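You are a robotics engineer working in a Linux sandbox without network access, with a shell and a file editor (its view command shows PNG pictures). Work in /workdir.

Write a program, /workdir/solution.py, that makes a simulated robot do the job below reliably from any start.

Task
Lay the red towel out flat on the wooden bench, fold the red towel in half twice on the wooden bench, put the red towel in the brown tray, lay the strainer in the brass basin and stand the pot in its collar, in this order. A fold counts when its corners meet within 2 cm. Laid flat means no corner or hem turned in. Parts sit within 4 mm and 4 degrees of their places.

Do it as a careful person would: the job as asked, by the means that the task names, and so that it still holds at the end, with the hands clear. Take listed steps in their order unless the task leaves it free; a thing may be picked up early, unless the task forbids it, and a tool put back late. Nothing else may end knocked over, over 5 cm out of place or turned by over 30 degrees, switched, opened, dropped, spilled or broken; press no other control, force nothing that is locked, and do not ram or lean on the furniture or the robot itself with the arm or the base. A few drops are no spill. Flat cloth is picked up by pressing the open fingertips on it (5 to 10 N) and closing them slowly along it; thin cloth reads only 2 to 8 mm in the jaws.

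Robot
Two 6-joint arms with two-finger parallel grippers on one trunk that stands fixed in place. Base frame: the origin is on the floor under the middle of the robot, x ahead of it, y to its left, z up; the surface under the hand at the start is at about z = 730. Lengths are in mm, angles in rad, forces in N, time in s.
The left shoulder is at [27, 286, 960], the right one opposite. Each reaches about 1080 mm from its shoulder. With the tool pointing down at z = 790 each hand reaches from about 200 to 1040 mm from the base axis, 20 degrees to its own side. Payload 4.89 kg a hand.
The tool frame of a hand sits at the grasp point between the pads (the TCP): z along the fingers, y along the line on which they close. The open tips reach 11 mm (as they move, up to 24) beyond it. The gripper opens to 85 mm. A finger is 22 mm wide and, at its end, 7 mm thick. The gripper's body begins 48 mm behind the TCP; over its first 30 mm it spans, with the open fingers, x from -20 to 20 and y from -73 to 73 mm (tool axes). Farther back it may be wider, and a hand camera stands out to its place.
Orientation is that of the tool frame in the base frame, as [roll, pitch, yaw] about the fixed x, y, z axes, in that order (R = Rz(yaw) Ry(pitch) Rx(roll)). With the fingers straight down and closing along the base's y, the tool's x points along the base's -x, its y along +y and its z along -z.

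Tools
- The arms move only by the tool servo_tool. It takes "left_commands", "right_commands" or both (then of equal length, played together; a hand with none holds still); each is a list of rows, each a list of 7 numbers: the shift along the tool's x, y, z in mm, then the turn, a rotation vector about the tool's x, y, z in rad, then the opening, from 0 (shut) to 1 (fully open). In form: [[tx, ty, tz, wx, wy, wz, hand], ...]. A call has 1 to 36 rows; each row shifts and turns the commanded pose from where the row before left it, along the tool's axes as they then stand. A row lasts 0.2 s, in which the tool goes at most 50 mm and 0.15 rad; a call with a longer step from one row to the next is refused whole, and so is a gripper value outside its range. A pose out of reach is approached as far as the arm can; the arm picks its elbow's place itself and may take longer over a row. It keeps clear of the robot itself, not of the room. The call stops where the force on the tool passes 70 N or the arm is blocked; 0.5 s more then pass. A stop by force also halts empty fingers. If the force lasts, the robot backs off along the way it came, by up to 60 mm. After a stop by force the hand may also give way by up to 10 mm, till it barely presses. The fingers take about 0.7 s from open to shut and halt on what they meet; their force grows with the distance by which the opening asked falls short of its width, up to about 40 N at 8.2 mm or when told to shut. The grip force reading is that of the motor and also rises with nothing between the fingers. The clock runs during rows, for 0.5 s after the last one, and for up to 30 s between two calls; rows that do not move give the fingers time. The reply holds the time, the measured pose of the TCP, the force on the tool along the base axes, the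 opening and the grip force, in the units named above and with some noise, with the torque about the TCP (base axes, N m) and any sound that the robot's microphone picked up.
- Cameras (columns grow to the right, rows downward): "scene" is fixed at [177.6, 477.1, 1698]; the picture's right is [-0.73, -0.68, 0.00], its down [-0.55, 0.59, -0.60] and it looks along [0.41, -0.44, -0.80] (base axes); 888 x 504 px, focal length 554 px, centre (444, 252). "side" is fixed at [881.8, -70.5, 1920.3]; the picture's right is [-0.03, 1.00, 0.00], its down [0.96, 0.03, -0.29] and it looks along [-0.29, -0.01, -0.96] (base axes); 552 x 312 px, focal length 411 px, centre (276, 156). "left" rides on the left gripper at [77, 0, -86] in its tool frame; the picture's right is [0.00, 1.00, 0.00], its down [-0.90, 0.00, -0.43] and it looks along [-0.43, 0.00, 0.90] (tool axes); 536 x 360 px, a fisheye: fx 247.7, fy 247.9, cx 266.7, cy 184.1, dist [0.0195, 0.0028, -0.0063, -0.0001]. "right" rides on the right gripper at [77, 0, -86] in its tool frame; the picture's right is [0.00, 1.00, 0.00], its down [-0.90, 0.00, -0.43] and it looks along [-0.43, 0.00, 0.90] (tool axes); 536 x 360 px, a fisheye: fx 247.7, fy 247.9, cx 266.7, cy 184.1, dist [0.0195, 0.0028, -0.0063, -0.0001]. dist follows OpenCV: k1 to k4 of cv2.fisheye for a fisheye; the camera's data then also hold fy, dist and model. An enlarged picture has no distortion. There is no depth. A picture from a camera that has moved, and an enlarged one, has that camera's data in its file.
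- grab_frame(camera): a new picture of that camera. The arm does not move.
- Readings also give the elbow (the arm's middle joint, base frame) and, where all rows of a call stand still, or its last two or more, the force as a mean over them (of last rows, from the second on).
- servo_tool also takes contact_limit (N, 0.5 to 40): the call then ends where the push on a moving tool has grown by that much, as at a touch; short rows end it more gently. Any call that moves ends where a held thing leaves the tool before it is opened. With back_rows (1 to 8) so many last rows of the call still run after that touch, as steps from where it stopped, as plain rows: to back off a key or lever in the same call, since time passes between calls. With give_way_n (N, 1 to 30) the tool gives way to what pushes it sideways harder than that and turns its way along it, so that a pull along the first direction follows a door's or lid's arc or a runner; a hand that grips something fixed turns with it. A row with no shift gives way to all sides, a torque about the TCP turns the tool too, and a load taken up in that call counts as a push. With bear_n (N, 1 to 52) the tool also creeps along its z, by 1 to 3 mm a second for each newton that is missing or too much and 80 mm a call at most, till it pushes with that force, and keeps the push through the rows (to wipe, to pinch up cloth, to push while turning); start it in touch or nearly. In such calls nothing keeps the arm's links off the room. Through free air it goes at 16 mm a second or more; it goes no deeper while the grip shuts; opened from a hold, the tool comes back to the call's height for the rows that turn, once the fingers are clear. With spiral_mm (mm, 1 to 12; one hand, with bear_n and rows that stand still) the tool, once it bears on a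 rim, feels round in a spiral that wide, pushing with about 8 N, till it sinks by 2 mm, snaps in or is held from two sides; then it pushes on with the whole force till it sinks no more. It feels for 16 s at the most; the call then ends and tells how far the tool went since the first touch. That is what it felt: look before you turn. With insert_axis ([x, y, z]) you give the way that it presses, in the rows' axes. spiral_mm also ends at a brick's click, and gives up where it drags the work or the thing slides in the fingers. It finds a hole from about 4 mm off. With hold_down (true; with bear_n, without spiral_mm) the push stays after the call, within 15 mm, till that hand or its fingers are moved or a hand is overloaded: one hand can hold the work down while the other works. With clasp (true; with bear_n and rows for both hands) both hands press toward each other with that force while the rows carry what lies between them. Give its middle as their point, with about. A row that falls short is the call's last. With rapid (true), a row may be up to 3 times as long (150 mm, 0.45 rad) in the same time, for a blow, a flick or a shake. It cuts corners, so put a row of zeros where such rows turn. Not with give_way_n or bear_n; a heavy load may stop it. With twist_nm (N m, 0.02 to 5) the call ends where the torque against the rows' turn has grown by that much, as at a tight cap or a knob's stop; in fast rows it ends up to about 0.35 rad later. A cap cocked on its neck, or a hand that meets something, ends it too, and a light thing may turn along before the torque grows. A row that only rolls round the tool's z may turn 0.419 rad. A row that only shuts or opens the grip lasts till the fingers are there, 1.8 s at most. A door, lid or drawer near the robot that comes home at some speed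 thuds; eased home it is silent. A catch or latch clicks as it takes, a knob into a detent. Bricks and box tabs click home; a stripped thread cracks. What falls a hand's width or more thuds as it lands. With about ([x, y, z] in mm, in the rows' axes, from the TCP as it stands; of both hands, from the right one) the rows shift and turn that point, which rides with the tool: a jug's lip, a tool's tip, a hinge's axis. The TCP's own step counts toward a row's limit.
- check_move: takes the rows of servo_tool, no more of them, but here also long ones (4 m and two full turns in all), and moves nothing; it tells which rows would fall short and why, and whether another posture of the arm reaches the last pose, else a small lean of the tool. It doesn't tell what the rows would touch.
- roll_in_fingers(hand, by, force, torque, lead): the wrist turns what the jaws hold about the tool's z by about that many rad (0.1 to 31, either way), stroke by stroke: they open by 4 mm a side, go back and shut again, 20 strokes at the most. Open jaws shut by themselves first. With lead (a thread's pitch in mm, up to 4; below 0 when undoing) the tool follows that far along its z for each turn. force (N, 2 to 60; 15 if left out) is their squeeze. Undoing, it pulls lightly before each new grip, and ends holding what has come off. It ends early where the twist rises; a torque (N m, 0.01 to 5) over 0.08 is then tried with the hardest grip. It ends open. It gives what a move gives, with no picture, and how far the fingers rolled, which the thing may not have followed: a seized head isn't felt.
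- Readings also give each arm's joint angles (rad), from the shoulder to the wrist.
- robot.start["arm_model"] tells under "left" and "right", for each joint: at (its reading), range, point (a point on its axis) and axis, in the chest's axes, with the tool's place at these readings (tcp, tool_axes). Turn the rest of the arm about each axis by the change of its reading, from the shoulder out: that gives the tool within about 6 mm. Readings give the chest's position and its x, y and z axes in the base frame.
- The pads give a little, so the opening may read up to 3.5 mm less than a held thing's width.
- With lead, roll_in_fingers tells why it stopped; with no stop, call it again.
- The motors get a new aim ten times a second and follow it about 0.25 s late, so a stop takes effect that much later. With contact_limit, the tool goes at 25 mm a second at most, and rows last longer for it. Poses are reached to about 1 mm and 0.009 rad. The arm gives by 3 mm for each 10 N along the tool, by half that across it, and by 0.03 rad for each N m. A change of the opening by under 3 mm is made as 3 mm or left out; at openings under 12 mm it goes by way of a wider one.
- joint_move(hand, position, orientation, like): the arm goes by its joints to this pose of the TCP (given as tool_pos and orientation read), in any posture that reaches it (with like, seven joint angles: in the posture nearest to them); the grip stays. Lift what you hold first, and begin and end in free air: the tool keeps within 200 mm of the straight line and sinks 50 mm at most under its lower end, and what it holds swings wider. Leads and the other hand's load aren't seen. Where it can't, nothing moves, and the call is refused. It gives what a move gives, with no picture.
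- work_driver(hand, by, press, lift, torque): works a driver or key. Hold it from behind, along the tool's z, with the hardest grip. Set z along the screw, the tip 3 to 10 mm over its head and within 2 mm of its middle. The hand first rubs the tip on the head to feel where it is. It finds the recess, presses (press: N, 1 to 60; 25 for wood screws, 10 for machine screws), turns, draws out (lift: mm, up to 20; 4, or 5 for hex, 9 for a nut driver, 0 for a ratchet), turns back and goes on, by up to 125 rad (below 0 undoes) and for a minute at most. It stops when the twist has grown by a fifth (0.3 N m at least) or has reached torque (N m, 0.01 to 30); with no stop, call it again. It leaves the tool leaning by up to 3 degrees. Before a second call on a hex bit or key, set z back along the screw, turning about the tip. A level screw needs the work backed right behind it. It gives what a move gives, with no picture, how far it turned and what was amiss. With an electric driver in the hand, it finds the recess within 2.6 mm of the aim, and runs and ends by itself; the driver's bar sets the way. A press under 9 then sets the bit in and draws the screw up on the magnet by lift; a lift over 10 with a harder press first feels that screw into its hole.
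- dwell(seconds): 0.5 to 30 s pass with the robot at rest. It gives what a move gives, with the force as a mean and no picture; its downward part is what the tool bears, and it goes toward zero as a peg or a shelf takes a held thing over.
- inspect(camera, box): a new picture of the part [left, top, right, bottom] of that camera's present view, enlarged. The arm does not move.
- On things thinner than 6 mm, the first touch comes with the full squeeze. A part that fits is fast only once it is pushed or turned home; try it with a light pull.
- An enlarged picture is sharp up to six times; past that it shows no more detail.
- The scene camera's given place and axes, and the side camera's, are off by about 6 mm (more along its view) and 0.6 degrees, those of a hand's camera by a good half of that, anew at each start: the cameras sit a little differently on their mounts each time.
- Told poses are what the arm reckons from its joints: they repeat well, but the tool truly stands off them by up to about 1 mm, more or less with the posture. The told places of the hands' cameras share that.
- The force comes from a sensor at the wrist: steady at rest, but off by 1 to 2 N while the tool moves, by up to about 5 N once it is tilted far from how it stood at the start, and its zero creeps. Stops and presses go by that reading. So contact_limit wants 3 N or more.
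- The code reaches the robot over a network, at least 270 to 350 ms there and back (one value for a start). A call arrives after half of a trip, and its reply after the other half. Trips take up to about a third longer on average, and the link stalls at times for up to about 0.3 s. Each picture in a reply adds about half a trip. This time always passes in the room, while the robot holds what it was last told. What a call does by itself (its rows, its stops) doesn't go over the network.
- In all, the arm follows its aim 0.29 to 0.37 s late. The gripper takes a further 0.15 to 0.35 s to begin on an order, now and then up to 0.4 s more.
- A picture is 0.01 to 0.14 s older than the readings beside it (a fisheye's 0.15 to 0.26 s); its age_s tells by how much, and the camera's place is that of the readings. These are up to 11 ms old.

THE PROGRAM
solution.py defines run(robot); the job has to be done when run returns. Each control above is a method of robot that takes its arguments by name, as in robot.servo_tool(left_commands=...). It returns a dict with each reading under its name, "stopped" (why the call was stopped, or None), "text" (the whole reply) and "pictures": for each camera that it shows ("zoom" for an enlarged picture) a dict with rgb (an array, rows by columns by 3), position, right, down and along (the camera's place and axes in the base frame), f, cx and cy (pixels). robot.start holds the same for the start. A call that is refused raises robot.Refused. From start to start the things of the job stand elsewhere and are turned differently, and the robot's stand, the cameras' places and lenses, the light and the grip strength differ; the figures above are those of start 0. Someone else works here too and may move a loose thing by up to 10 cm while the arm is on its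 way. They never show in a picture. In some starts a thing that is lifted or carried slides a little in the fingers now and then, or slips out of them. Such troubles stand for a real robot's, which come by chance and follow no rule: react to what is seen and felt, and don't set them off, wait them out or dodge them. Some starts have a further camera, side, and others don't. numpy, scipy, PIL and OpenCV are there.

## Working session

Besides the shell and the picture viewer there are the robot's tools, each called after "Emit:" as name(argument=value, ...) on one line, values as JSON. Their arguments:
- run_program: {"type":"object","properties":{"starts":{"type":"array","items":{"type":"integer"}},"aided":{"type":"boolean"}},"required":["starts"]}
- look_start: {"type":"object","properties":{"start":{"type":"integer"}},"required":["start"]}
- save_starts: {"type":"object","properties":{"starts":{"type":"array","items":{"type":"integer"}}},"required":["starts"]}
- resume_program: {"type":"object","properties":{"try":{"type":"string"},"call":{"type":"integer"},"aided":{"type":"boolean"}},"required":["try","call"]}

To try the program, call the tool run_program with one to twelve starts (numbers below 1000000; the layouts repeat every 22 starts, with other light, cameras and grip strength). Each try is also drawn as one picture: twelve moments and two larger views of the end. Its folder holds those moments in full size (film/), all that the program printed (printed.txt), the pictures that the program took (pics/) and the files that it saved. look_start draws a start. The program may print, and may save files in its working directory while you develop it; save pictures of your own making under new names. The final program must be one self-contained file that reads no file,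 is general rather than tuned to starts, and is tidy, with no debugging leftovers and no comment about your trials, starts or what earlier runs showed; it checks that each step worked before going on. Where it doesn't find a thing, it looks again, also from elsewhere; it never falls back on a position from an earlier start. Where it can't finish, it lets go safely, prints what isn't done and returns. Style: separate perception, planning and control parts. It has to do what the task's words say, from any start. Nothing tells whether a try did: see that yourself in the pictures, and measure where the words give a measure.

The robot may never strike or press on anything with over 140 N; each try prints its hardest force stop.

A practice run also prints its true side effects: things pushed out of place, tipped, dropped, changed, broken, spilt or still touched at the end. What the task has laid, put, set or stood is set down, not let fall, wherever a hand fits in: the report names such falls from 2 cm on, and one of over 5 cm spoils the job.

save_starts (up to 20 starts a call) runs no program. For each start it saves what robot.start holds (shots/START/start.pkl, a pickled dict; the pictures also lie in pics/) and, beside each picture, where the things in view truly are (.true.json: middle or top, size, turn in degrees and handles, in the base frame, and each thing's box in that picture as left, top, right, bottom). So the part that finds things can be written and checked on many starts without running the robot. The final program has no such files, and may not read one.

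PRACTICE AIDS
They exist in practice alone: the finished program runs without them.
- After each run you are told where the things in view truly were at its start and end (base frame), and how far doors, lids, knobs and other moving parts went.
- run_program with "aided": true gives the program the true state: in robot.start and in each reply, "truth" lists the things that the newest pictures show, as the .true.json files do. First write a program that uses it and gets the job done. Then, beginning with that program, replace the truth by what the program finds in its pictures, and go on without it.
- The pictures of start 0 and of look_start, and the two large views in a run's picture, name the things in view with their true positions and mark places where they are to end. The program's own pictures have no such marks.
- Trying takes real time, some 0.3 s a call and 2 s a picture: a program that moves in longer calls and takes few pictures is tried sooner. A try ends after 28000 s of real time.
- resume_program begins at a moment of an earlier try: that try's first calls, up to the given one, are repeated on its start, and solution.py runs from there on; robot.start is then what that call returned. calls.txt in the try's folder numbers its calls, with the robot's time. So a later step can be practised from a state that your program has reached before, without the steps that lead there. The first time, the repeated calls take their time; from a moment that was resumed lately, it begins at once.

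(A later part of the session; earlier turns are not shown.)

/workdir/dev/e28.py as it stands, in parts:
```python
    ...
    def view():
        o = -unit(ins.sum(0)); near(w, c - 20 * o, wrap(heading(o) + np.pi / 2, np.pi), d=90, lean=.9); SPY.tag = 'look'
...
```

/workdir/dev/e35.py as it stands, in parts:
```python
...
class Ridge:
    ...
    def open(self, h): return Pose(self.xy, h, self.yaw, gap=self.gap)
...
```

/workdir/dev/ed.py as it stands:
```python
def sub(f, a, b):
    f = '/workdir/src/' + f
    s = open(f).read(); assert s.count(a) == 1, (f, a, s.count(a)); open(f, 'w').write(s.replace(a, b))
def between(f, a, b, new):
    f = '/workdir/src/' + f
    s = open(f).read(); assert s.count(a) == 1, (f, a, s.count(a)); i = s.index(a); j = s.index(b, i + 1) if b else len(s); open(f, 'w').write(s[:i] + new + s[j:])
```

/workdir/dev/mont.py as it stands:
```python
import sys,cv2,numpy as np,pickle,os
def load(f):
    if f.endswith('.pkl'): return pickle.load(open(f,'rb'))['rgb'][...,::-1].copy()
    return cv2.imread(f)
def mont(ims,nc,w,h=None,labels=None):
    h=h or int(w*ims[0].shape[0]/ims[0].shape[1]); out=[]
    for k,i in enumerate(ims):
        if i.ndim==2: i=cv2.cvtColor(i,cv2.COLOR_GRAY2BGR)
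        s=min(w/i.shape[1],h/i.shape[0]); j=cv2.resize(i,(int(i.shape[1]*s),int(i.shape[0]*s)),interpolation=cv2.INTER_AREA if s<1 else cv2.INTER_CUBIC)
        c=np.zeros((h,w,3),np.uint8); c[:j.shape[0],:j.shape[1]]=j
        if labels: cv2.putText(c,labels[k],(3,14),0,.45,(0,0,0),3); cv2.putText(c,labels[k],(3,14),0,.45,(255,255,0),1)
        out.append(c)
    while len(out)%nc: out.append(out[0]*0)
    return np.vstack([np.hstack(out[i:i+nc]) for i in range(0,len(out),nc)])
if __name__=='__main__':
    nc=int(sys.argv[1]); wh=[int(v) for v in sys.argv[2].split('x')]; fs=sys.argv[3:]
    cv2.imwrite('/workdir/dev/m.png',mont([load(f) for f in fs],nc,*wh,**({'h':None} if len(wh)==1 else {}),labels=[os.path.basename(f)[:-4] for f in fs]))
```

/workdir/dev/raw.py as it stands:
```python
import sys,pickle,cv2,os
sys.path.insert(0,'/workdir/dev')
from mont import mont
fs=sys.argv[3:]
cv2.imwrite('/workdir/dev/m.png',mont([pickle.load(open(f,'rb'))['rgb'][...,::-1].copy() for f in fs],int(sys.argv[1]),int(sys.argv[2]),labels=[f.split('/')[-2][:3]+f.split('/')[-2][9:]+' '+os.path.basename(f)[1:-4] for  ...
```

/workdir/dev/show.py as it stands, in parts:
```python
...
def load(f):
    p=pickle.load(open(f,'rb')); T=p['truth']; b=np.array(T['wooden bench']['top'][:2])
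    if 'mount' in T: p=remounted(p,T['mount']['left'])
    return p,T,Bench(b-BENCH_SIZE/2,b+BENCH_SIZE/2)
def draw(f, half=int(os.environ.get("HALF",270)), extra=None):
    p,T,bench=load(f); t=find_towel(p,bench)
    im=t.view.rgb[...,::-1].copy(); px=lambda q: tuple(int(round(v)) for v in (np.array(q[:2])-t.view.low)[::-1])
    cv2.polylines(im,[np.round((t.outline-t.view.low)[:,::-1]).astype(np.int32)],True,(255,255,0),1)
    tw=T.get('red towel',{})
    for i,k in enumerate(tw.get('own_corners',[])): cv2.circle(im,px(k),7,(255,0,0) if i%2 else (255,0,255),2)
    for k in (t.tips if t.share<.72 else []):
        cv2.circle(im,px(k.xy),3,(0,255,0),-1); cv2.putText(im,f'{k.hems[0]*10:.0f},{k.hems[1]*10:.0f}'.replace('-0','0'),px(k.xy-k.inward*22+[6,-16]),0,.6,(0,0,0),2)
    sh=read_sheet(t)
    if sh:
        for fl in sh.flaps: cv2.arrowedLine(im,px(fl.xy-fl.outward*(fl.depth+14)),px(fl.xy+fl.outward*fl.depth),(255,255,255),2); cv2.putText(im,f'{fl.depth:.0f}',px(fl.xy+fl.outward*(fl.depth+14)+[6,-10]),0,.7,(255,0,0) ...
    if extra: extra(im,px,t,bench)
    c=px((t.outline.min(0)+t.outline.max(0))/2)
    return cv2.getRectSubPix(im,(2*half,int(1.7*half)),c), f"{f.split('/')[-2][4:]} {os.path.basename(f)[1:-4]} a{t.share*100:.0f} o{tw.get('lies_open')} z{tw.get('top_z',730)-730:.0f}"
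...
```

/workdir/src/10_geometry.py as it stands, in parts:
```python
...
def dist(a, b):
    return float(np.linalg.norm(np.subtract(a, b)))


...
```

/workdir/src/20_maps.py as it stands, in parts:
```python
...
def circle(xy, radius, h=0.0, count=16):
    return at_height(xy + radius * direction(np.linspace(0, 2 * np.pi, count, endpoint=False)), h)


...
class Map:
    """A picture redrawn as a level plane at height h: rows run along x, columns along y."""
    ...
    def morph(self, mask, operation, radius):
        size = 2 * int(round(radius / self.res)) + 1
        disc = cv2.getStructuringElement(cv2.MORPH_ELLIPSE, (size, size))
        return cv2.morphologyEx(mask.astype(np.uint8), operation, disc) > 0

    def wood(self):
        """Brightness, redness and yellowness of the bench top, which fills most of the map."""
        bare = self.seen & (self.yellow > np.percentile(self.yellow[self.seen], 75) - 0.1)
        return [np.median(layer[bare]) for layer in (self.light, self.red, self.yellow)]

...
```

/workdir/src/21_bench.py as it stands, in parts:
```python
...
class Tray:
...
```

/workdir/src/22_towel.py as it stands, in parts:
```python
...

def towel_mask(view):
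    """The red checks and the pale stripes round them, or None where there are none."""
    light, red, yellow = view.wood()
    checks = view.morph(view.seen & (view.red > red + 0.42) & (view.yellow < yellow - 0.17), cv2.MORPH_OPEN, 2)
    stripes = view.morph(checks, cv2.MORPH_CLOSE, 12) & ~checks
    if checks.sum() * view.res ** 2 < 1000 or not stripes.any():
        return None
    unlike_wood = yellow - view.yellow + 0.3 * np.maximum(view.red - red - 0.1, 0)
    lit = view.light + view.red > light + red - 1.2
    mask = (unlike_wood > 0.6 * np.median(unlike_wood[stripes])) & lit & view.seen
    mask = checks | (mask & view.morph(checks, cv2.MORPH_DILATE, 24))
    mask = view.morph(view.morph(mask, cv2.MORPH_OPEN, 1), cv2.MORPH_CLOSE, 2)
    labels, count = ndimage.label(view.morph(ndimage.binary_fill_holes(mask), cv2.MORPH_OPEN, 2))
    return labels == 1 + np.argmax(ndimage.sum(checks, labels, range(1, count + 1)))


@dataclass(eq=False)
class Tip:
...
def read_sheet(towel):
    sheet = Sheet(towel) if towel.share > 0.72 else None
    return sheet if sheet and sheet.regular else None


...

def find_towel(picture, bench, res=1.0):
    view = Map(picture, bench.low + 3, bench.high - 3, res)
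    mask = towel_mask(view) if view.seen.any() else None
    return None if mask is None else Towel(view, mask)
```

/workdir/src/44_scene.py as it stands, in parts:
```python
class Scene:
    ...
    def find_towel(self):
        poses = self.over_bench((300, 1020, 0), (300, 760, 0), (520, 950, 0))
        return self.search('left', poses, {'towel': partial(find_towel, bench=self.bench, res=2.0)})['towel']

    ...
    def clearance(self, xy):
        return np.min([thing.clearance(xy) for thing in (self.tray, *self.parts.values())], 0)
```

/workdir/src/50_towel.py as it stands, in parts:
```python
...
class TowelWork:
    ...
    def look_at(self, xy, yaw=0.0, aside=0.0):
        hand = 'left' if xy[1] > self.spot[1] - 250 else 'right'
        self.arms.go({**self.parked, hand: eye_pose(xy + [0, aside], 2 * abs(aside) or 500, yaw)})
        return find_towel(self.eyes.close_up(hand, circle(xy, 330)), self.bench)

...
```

View /workdir/dev/m.png

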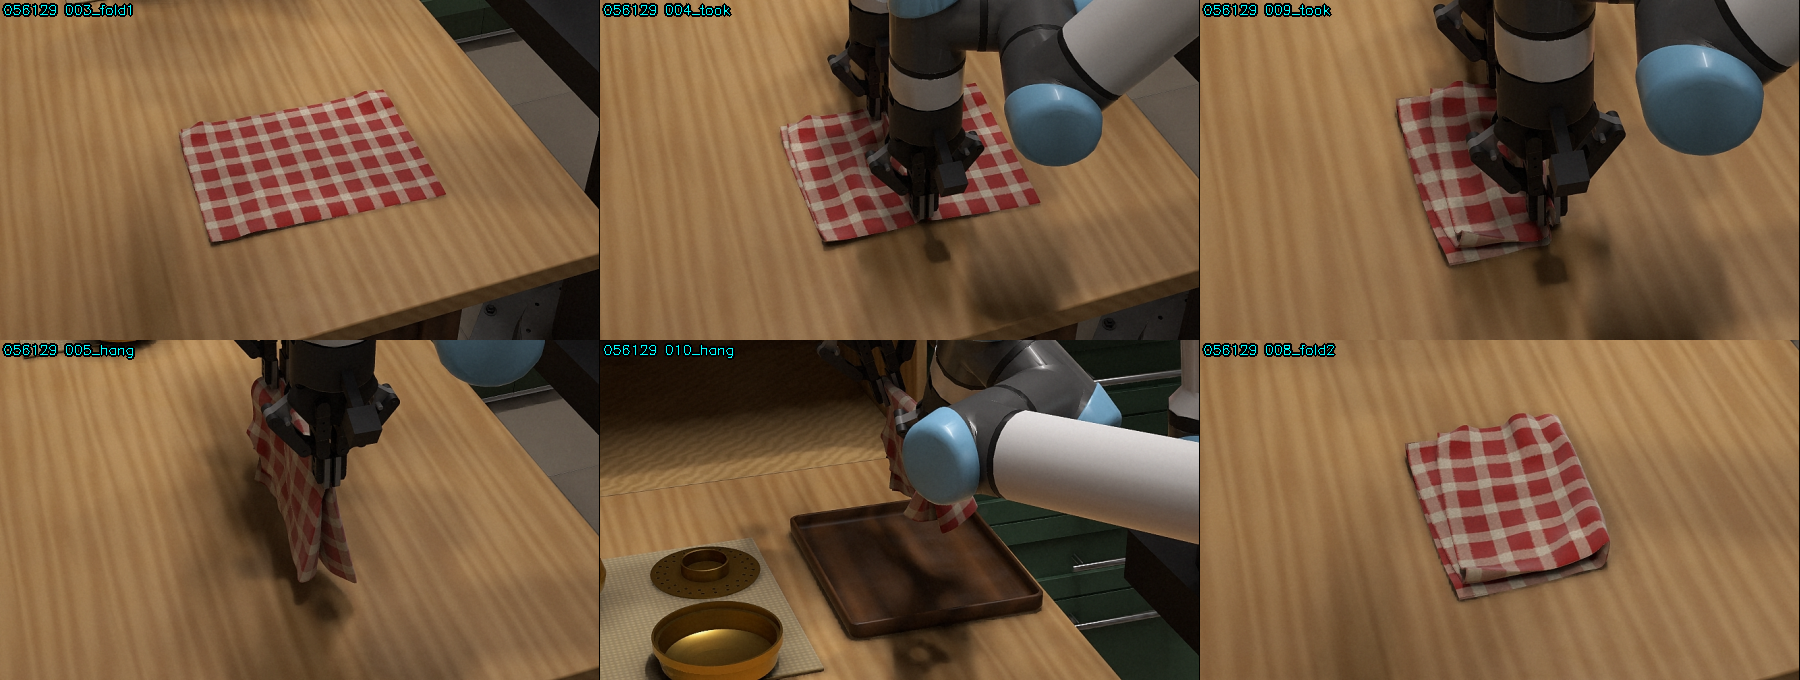

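```bash
cd /workdir && cat > dev/t_mesh.py <<'E'
import sys; sys.path.insert(0,'/workdir/dev')
from show import *
import matplotlib
E
python3 -c "import matplotlib" ; cat > dev/t_mesh.py <<'E'
import sys; sys.path.insert(0,'/workdir/dev')
from show import *
H=[[],[]]
for f in sorted(glob.glob('runs/048_*/p*_s[pt]r*.pkl')+glob.glob('runs/037_*/p*_s[pt]r*.pkl')):
    try:
        p,T,bench=load(f); t=find_towel(p,bench); s=t and read_sheet(t)
    except Exception as e: continue
    if not s: continue
    c=s.cloth; d=np.roll(c,-12,0)-np.roll(c,12,0)
    for k in (0,1):
        m=abs(d[:,k])<1.2; v=c[m,k]; H[k].append(np.minimum(v,s.SIZE[k]-v))
pickle.dump(H,open('/tmp/H.pkl','wb'))
for k in (0,1):
    v=np.concatenate(H[k]); h=np.histogram(v,np.arange(-6,130,2))[0]
    print(k,' '.join(f'{a+1}:{b}' for a,b in zip(range(-6,130,2),h)))
E
time python3 dev/t_mesh.py
```

```text
0 -5:122 -3:4858 -1:24607 1:19344 3:2938 5:418 7:169 9:94 11:35 13:10 15:6 17:53 19:72 21:12 23:17 25:12 27:65 29:0 31:219 33:230 35:5 37:1 39:5 41:5 43:0 45:4 47:3 49:0 51:9 53:3 55:0 57:6 59:14 61:49 63:120 65:5 67:0 69:0 71:2 73:0 75:0 77:14 79:6 81:2 83:0 85:0 87:0 89:0 91:1 93:0 95:3 97:0 99:0 101:0 103:0 105:0 107:0 109:0 111:0 113:3 115:0 117:0 119:0 121:0 123:0 125:0 127:0
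1 -5:36 -3:228 -1:11375 1:15636 3:3780 5:320 7:169 9:63 11:54 13:169 15:50 17:16 19:43 21:100 23:28 25:15 27:207 29:102 31:76 33:52 35:230 37:568 39:332 41:171 43:3 45:3 47:28 49:81 51:280 53:69 55:5 57:27 59:2 61:0 63:0 65:6 67:5 69:24 71:51 73:0 75:0 77:0 79:0 81:1 83:15 85:21 87:11 89:0 91:0 93:0 95:0 97:2 99:0 101:0 103:0 105:0 107:0 109:0 111:0 113:0 115:0 117:0 119:0 121:0 123:0 125:0 127:0Traceback (most recent call last):
  File "<string>", line 1, in <module>
    import matplotlib
ModuleNotFoundError: No module named 'matplotlib'

real	1m2.598s
user	1m16.818s
sys	0m3.083s
```

```bash
cd /workdir && ls runs/056_start129/*.pkl; HALF=190 python3 dev/show.py 3 600 runs/055_start129/p006*.pkl runs/055_start129/p011*.pkl runs/056_start129/p002*.pkl runs/056_start129/p007*.pkl $(ls runs/053*/p*.pkl | tail -2 | head -1) $(ls runs/054*/p*.pkl | tail -2 | head -1)
```

```text
runs/056_start129/p001_look.pkl
runs/056_start129/p002_look.pkl
runs/056_start129/p003_fold1.pkl
runs/056_start129/p004_took.pkl
runs/056_start129/p005_hang.pkl
runs/056_start129/p006_laid.pkl
runs/056_start129/p007_laid.pkl
runs/056_start129/p008_fold2.pkl
runs/056_start129/p009_took.pkl
runs/056_start129/p010_hang.pkl
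```

View /workdir/dev/m.png

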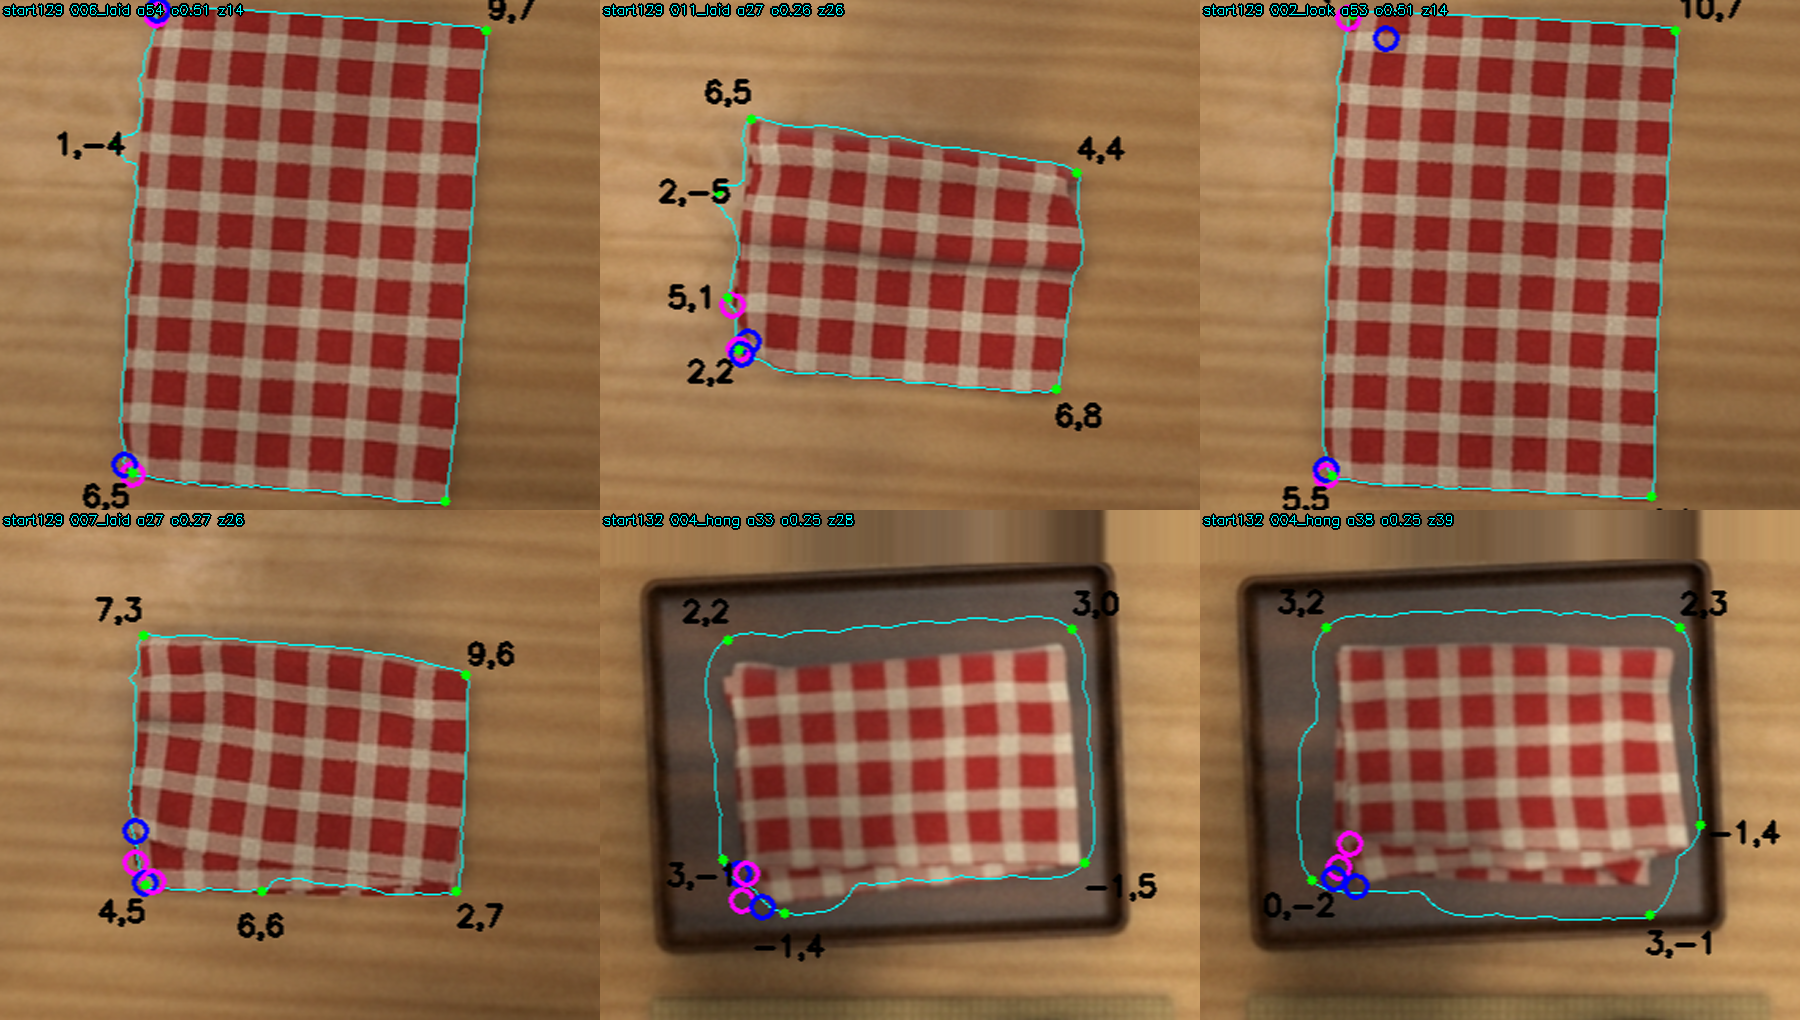

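```bash
cd /workdir && cat > dev/t_mask.py <<'E'
import sys; sys.path.insert(0,'/workdir/dev')
from show import *
old=towel_mask
def new(view):
    light, red, yellow = view.wood()
    checks = view.morph(view.seen & (view.red > red + 0.42) & (view.yellow < yellow - 0.17), cv2.MORPH_OPEN, 2)
    stripes = view.morph(checks, cv2.MORPH_CLOSE, 12) & ~checks
    if checks.sum() * view.res ** 2 < 1000 or not stripes.any():
        return None
    unlike_wood = yellow - view.yellow + 0.3 * np.maximum(view.red - red - 0.1, 0)
    distance, nearest = ndimage.distance_transform_edt(~checks, view.res, return_indices=True)
    glow = view.light + view.red
    glow -= glow[tuple(nearest)]
    G=np.percentile(glow[stripes],[5,50,95])
    mask = (unlike_wood > 0.6 * np.median(unlike_wood[stripes])) & (abs(glow - np.median(glow[stripes]) + 0.1) < 0.3)
    mask = checks | (mask & view.seen & (distance < 24))
    mask = view.morph(view.morph(mask, cv2.MORPH_OPEN, 1), cv2.MORPH_CLOSE, 2)
    labels, count = ndimage.label(view.morph(ndimage.binary_fill_holes(mask), cv2.MORPH_OPEN, 2))
    return labels == 1 + np.argmax(ndimage.sum(checks, labels, range(1, count + 1)))
R=[]
for f in sys.argv[1:]:
    p,T,bench=load(f)
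    if dist(p['position'][2],1230)>150: continue
    v=Map(p,bench.low+3,bench.high-3,1.0); a=old(v)
    if a is None: continue
    b=new(v); im=v.rgb[...,::-1].copy()
    for m,c in ((a,(255,255,0)),(b,(0,255,0))): cv2.drawContours(im,cv2.findContours(m.astype(np.uint8),0,1)[0],-1,c,1)
    c=np.argwhere(a); c=(c.min(0)+c.max(0))/2; d=v.morph(a^b,cv2.MORPH_OPEN,2).sum()
    R.append((d,cv2.getRectSubPix(im,(500,400),tuple(c[::-1])),f[5:-4]+f' {d}'))
R.sort(key=lambda r:-r[0]); print([int(r[0]) for r in R])
cv2.imwrite('dev/m.png',mont([r[1] for r in R[:12]],4,480,labels=[r[2] for r in R[:12]]))
E
time python3 dev/t_mask.py runs/055_start129/p006*.pkl runs/055_start129/p011*.pkl runs/053*/p004*.pkl runs/048_*/p*_{spread,trail,find_tray}.pkl
```

```text
[15092, 11247, 9981, 9857, 8225, 7935, 7809, 7694, 7514, 7285, 7146, 6817, 6262, 5924, 5750, 5461, 5431, 5308, 5287, 4935, 4835, 4288, 3699, 3244, 1325, 973, 714, 626, 412, 397, 372, 364, 360, 337, 336, 318, 302, 264, 246, 239, 238, 235, 229, 226, 187, 171, 171, 169, 162, 153, 144, 142, 133, 113, 110, 106, 90, 90, 87, 86, 83, 81, 80, 75, 74, 72, 70, 61, 59, 58, 56, 55, 54, 46, 46, 42, 39, 32, 32, 26, 26, 24, 22, 17, 17, 17, 0, 0, 0, 0, 0, 0, 0, 0, 0, 0, 0, 0, 0, 0, 0, 0, 0, 0, 0, 0, 0, 0, 0, 0, 0, 0, 0, 0, 0, 0, 0, 0, 0, 0, 0, 0, 0, 0, 0, 0, 0, 0, 0]
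real	0m49.321s
user	0m47.060s
sys	0m3.166s
```

View /workdir/dev/m.png

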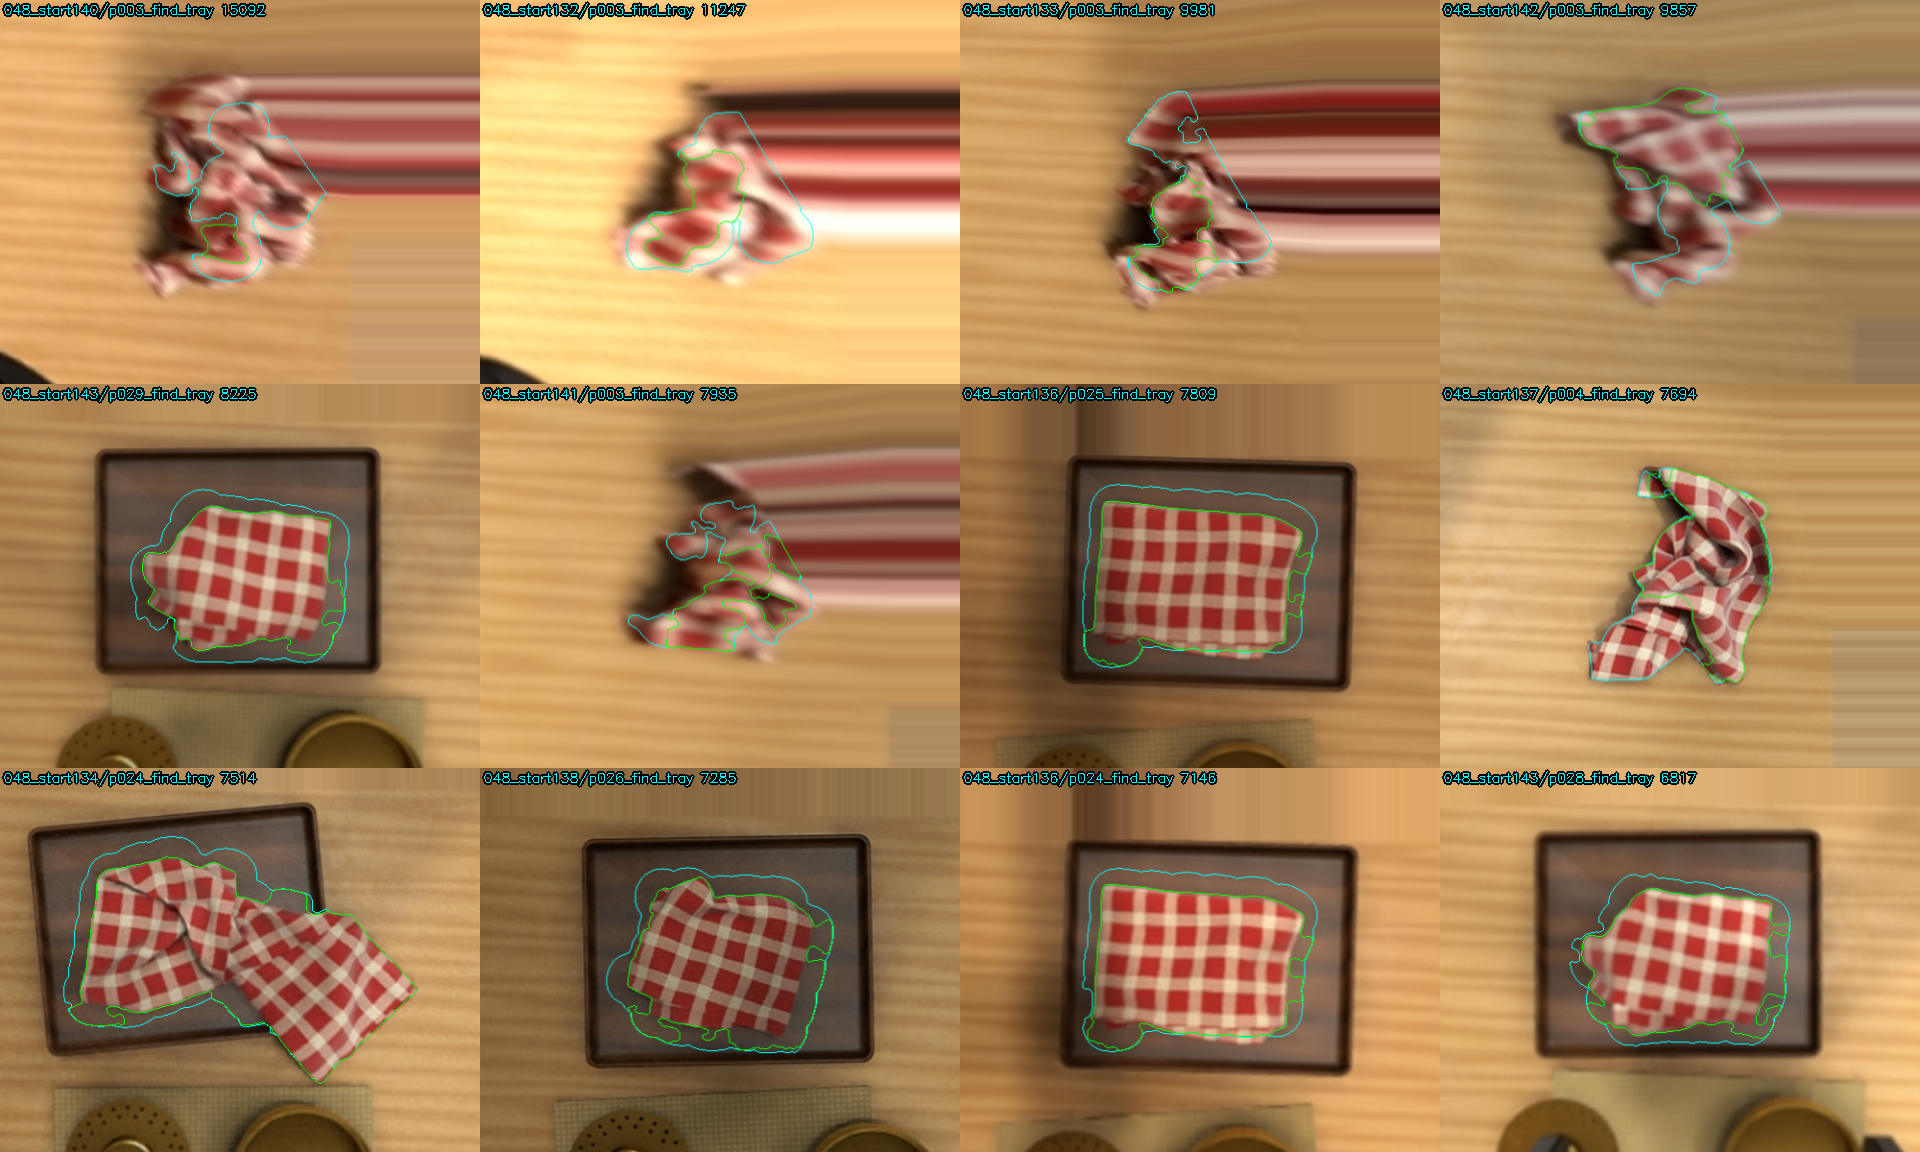

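```bash
cd /workdir && python3 - <<'E'
s=open('dev/t_mask.py').read()
a=s.index("    distance, nearest"); b=s.index("    mask = view.morph(view.morph(mask")
s=s[:a]+'''    glow = view.light + view.red
    usual, brightest = np.percentile(glow[stripes], [50, 98])
    pink = (view.red > np.median(view.red[stripes]) - 0.03) & (glow > light + red - 1.2)
    mask = (unlike_wood > 0.6 * np.median(unlike_wood[stripes])) & (pink | ((glow > usual - 0.3) & (glow < brightest + 0.08)))
    mask = checks | (mask & view.seen & view.morph(checks, cv2.MORPH_DILATE, 24))
'''+s[b:]
s=s.replace("R[:12]","R[:30:2]").replace(",4,480",",5,390")
open('dev/t_mask.py','w').write(s)
E
time python3 dev/t_mask.py runs/055_start129/p006*.pkl runs/055_start129/p011*.pkl runs/053*/p004*.pkl runs/048_*/p*_{spread,trail}.pkl runs/048_*/p02*find_tray.pkl runs/048_*/p007*.pkl
```

```text
[11635, 11232, 10142, 8703, 8196, 7992, 7957, 7298, 7080, 6963, 5950, 4387, 4185, 100, 94, 92, 60, 52, 49, 27, 0, 0, 0, 0, 0, 0, 0, 0, 0, 0, 0, 0, 0, 0, 0, 0, 0, 0, 0, 0, 0, 0, 0, 0, 0, 0, 0, 0, 0, 0, 0, 0, 0, 0, 0, 0, 0, 0, 0, 0, 0, 0, 0, 0, 0, 0, 0, 0, 0, 0, 0, 0, 0, 0, 0, 0, 0, 0, 0, 0, 0, 0, 0, 0, 0, 0, 0, 0, 0, 0, 0, 0, 0, 0, 0, 0, 0, 0, 0, 0, 0, 0, 0, 0, 0, 0, 0, 0, 0, 0, 0, 0, 0, 0, 0, 0, 0]
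real	0m54.947s
user	0m52.506s
sys	0m3.417s
```

View /workdir/dev/m.png

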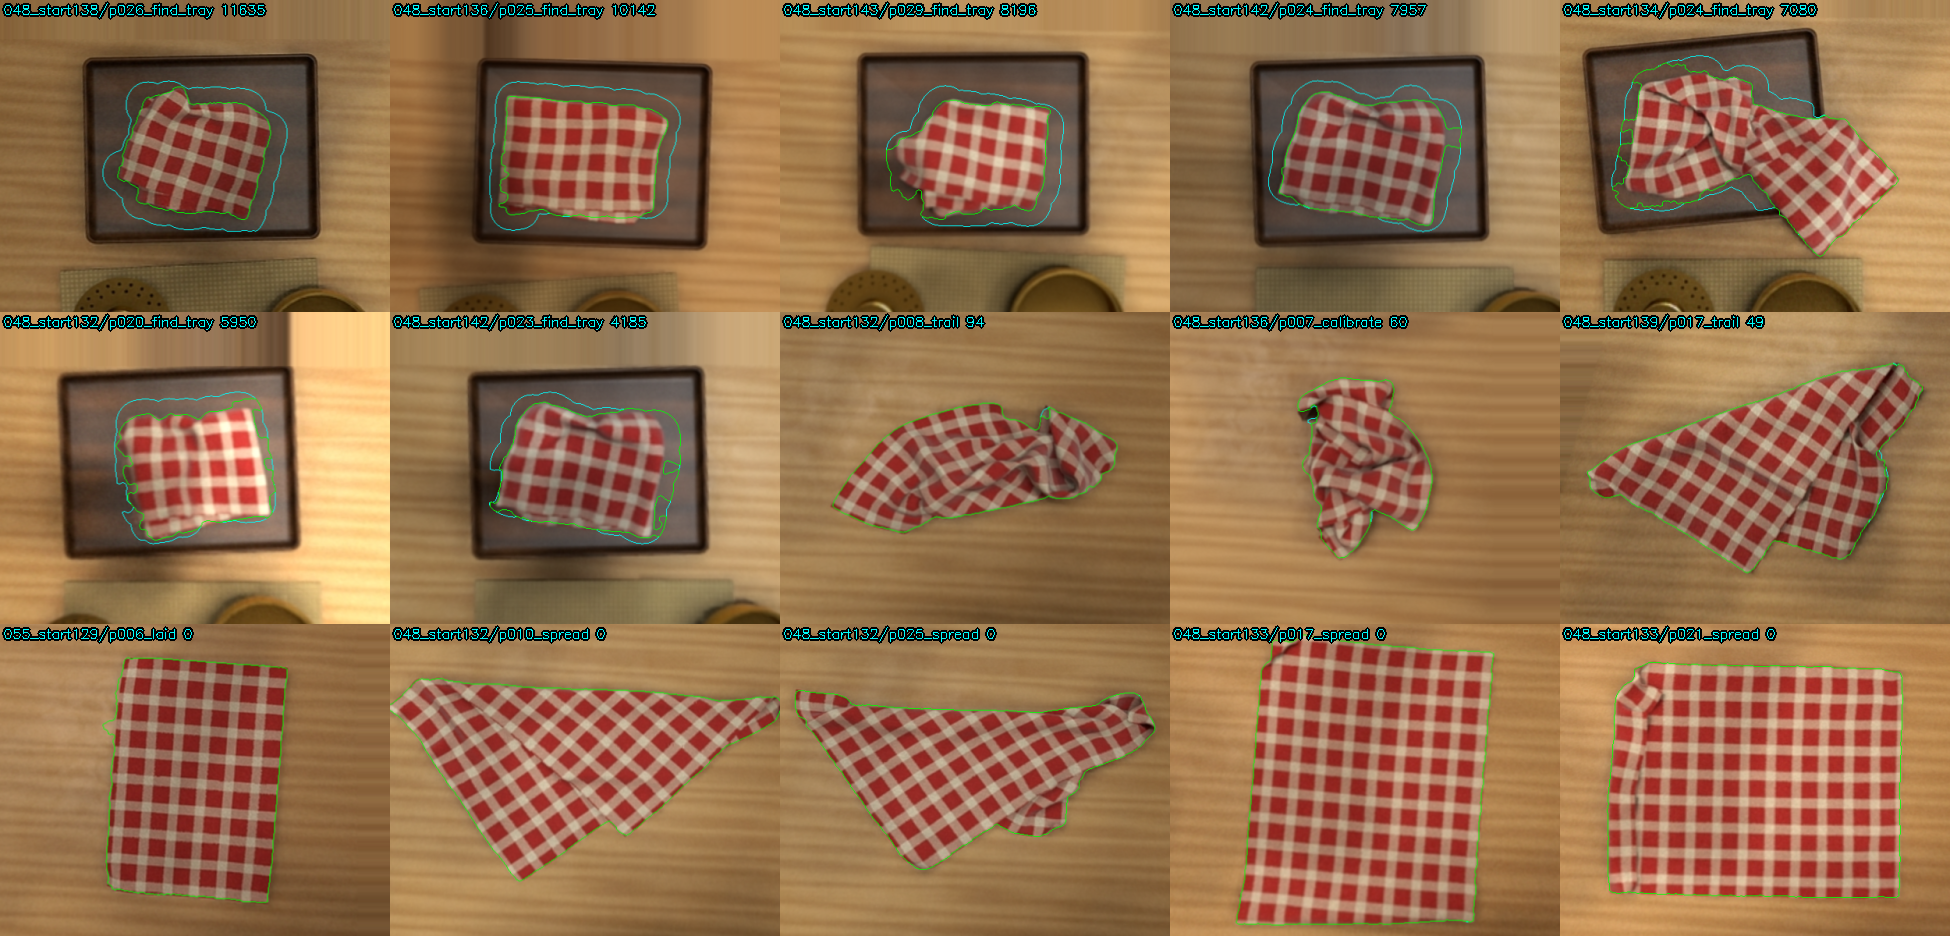

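```bash
cd /workdir && cp -r src src_bak2 && python3 - <<'E'
exec(open('dev/ed.py').read())
between('22_towel.py','def towel_mask','@dataclass(eq=False)','''def towel_mask(view, tray):
    """The red checks and the pale stripes round them, or None where there are none."""
    light, red, yellow = view.wood()
    checks = view.morph(view.seen & (view.red > red + 0.42) & (view.yellow < yellow - 0.17), cv2.MORPH_OPEN, 2)
    stripes = view.morph(checks, cv2.MORPH_CLOSE, 12) & ~checks
    if checks.sum() * view.res ** 2 < 1000 or not stripes.any():
        return None
    unlike_wood = yellow - view.yellow + 0.3 * np.maximum(view.red - red - 0.1, 0)
    glow = view.light + view.red
    usual, brightest = np.percentile(glow[stripes], [50, 98])
    # The tray's floor and glare on the bench are as colourless as the stripes, but darker or brighter.
    lit = (glow > np.where(tray.clearance(view.xy) < 5, usual - 0.3, light + red - 1.2)) & (glow < brightest + 0.08)
    mask = (unlike_wood > 0.6 * np.median(unlike_wood[stripes])) & lit & view.seen
    mask = checks | (mask & view.morph(checks, cv2.MORPH_DILATE, 24))
    mask = view.morph(view.morph(mask, cv2.MORPH_OPEN, 1), cv2.MORPH_CLOSE, 3)
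    labels, count = ndimage.label(view.morph(ndimage.binary_fill_holes(mask), cv2.MORPH_OPEN, 2))
    return labels == 1 + np.argmax(ndimage.sum(checks, labels, range(1, count + 1)))


''')
sub('22_towel.py','def find_towel(picture, bench, res=1.0):','def find_towel(picture, bench, tray, res=1.0):')
sub('22_towel.py','towel_mask(view) if','towel_mask(view, tray) if')
sub('44_scene.py','bench=self.bench, res=2.0','bench=self.bench, tray=self.tray, res=2.0')
sub('50_towel.py','circle(xy, 330)), self.bench)','circle(xy, 330)), self.bench, self.scene.tray)')
s=open('dev/show.py').read()
s=s.replace("def draw(","def tray_of(T):\n    t=T.get('brown tray',{'centre':[0,0],'yaw':0}); return Tray(np.array(t['centre'][:2]),np.radians(t['yaw']+90))\ndef draw(").replace("find_towel(p,bench)","find_towel(p,bench,tray_of(T))")
s=s.replace("if 'mount' in T: p=","if 'mount' in T and dist(p['position'],p['state']['left_tool_pos'])<130: p=")
open('dev/show.py','w').write(s)
E
HALF=170 python3 dev/show.py 5 390 runs/055_start129/p006*.pkl runs/055_start129/p011*.pkl runs/056_start129/p007*.pkl runs/05[34]*/p004*.pkl runs/048_start132/p020*.pkl runs/048_start142/p023*.pkl runs/048_start143/p029*.pkl runs/048_start136/p025*.pkl runs/048_start138/p026*.pkl; cp dev/m.png dev/m1.png; ls runs/05[123]*/*.pkl; python3 dev/raw.py 3 600 runs/051*/p003*.pkl runs/052*/p003*.pkl runs/048_start139/p01[34]*.pkl
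```

```text
runs/051_start132/p001_look.pkl
runs/051_start132/p002_start.pkl
runs/051_start132/p003_uncurl.pkl
runs/051_start132/p004_uncurl.pkl
runs/051_start132/p005_find_tray.pkl
runs/051_start132/p006_took.pkl
runs/051_start132/p007_hang.pkl
runs/051_start132/p008_laid.pkl
runs/052_start132/p001_look.pkl
runs/052_start132/p002_took.pkl
runs/052_start132/p003_took.pkl
runs/052_start132/p004_hang.pkl
runs/052_start132/p005_hang.pkl
runs/052_start132/p006_hang.pkl
runs/052_start132/p007_hang.pkl
runs/052_start132/p008_end.pkl
runs/053_start132/p001_look.pkl
runs/053_start132/p002_took.pkl
runs/053_start132/p003_hang.pkl
runs/053_start132/p004_hang.pkl
runs/053_start132/p005_end.pkl
```

View /workdir/dev/m1.png

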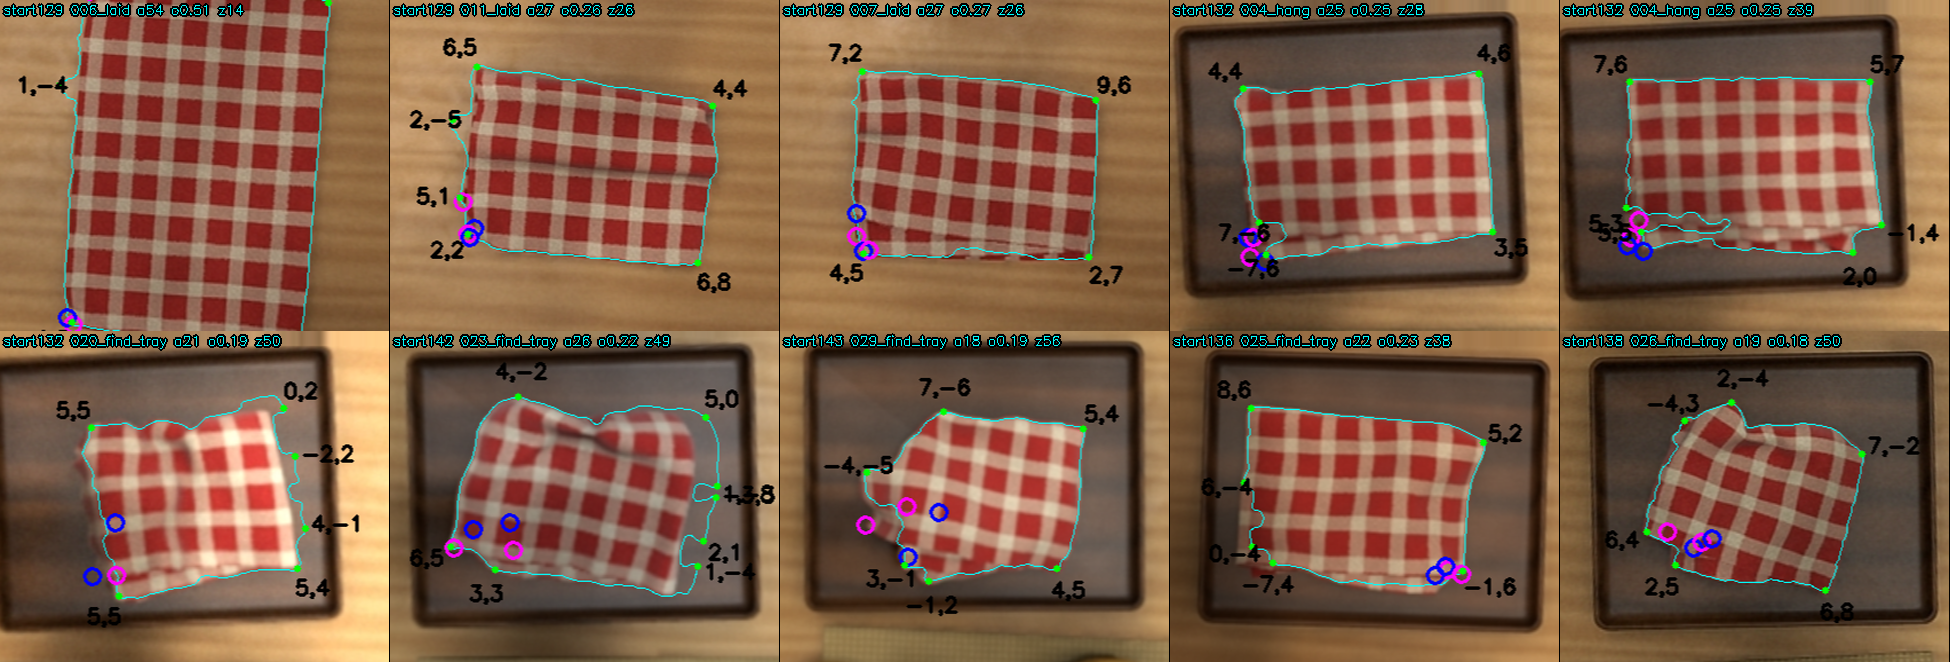

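```bash
cd /workdir && cat > dev/t_col.py <<'E'
import sys; sys.path.insert(0,'/workdir/dev')
from show import *
ims=[];L=[]
for f in sys.argv[1:]:
    p,T,bench=load(f); t=find_towel(p,bench,tray_of(T)); v=t.view; c=tuple((t.middle-v.low)[::-1]); w=v.wood()
    cr=lambda a: cv2.getRectSubPix(a,(300,240),c)
    ims.append(cr(v.rgb[...,::-1].copy())); L.append(str(np.round(w,2)))
    for n,a,lo,hi in (('red',v.red,0,1),('yel',v.yellow,-.2,.6),('r-y',v.red-v.yellow,-.3,.7),('glow',v.light+v.red-w[0]-w[1],-1,.3)):
        ims.append(cr(cv2.applyColorMap(np.clip((a-lo)/(hi-lo)*255,0,255).astype(np.uint8),cv2.COLORMAP_TURBO))); L.append(f'{n} {lo} {hi}')
cv2.imwrite('dev/m.png',mont(ims,5,380,labels=L))
E
python3 dev/t_col.py runs/055_start129/p011*.pkl runs/054*/p004*.pkl runs/048_start142/p023*.pkl runs/048_start143/p029*.pkl
```

```text
(no output)
```

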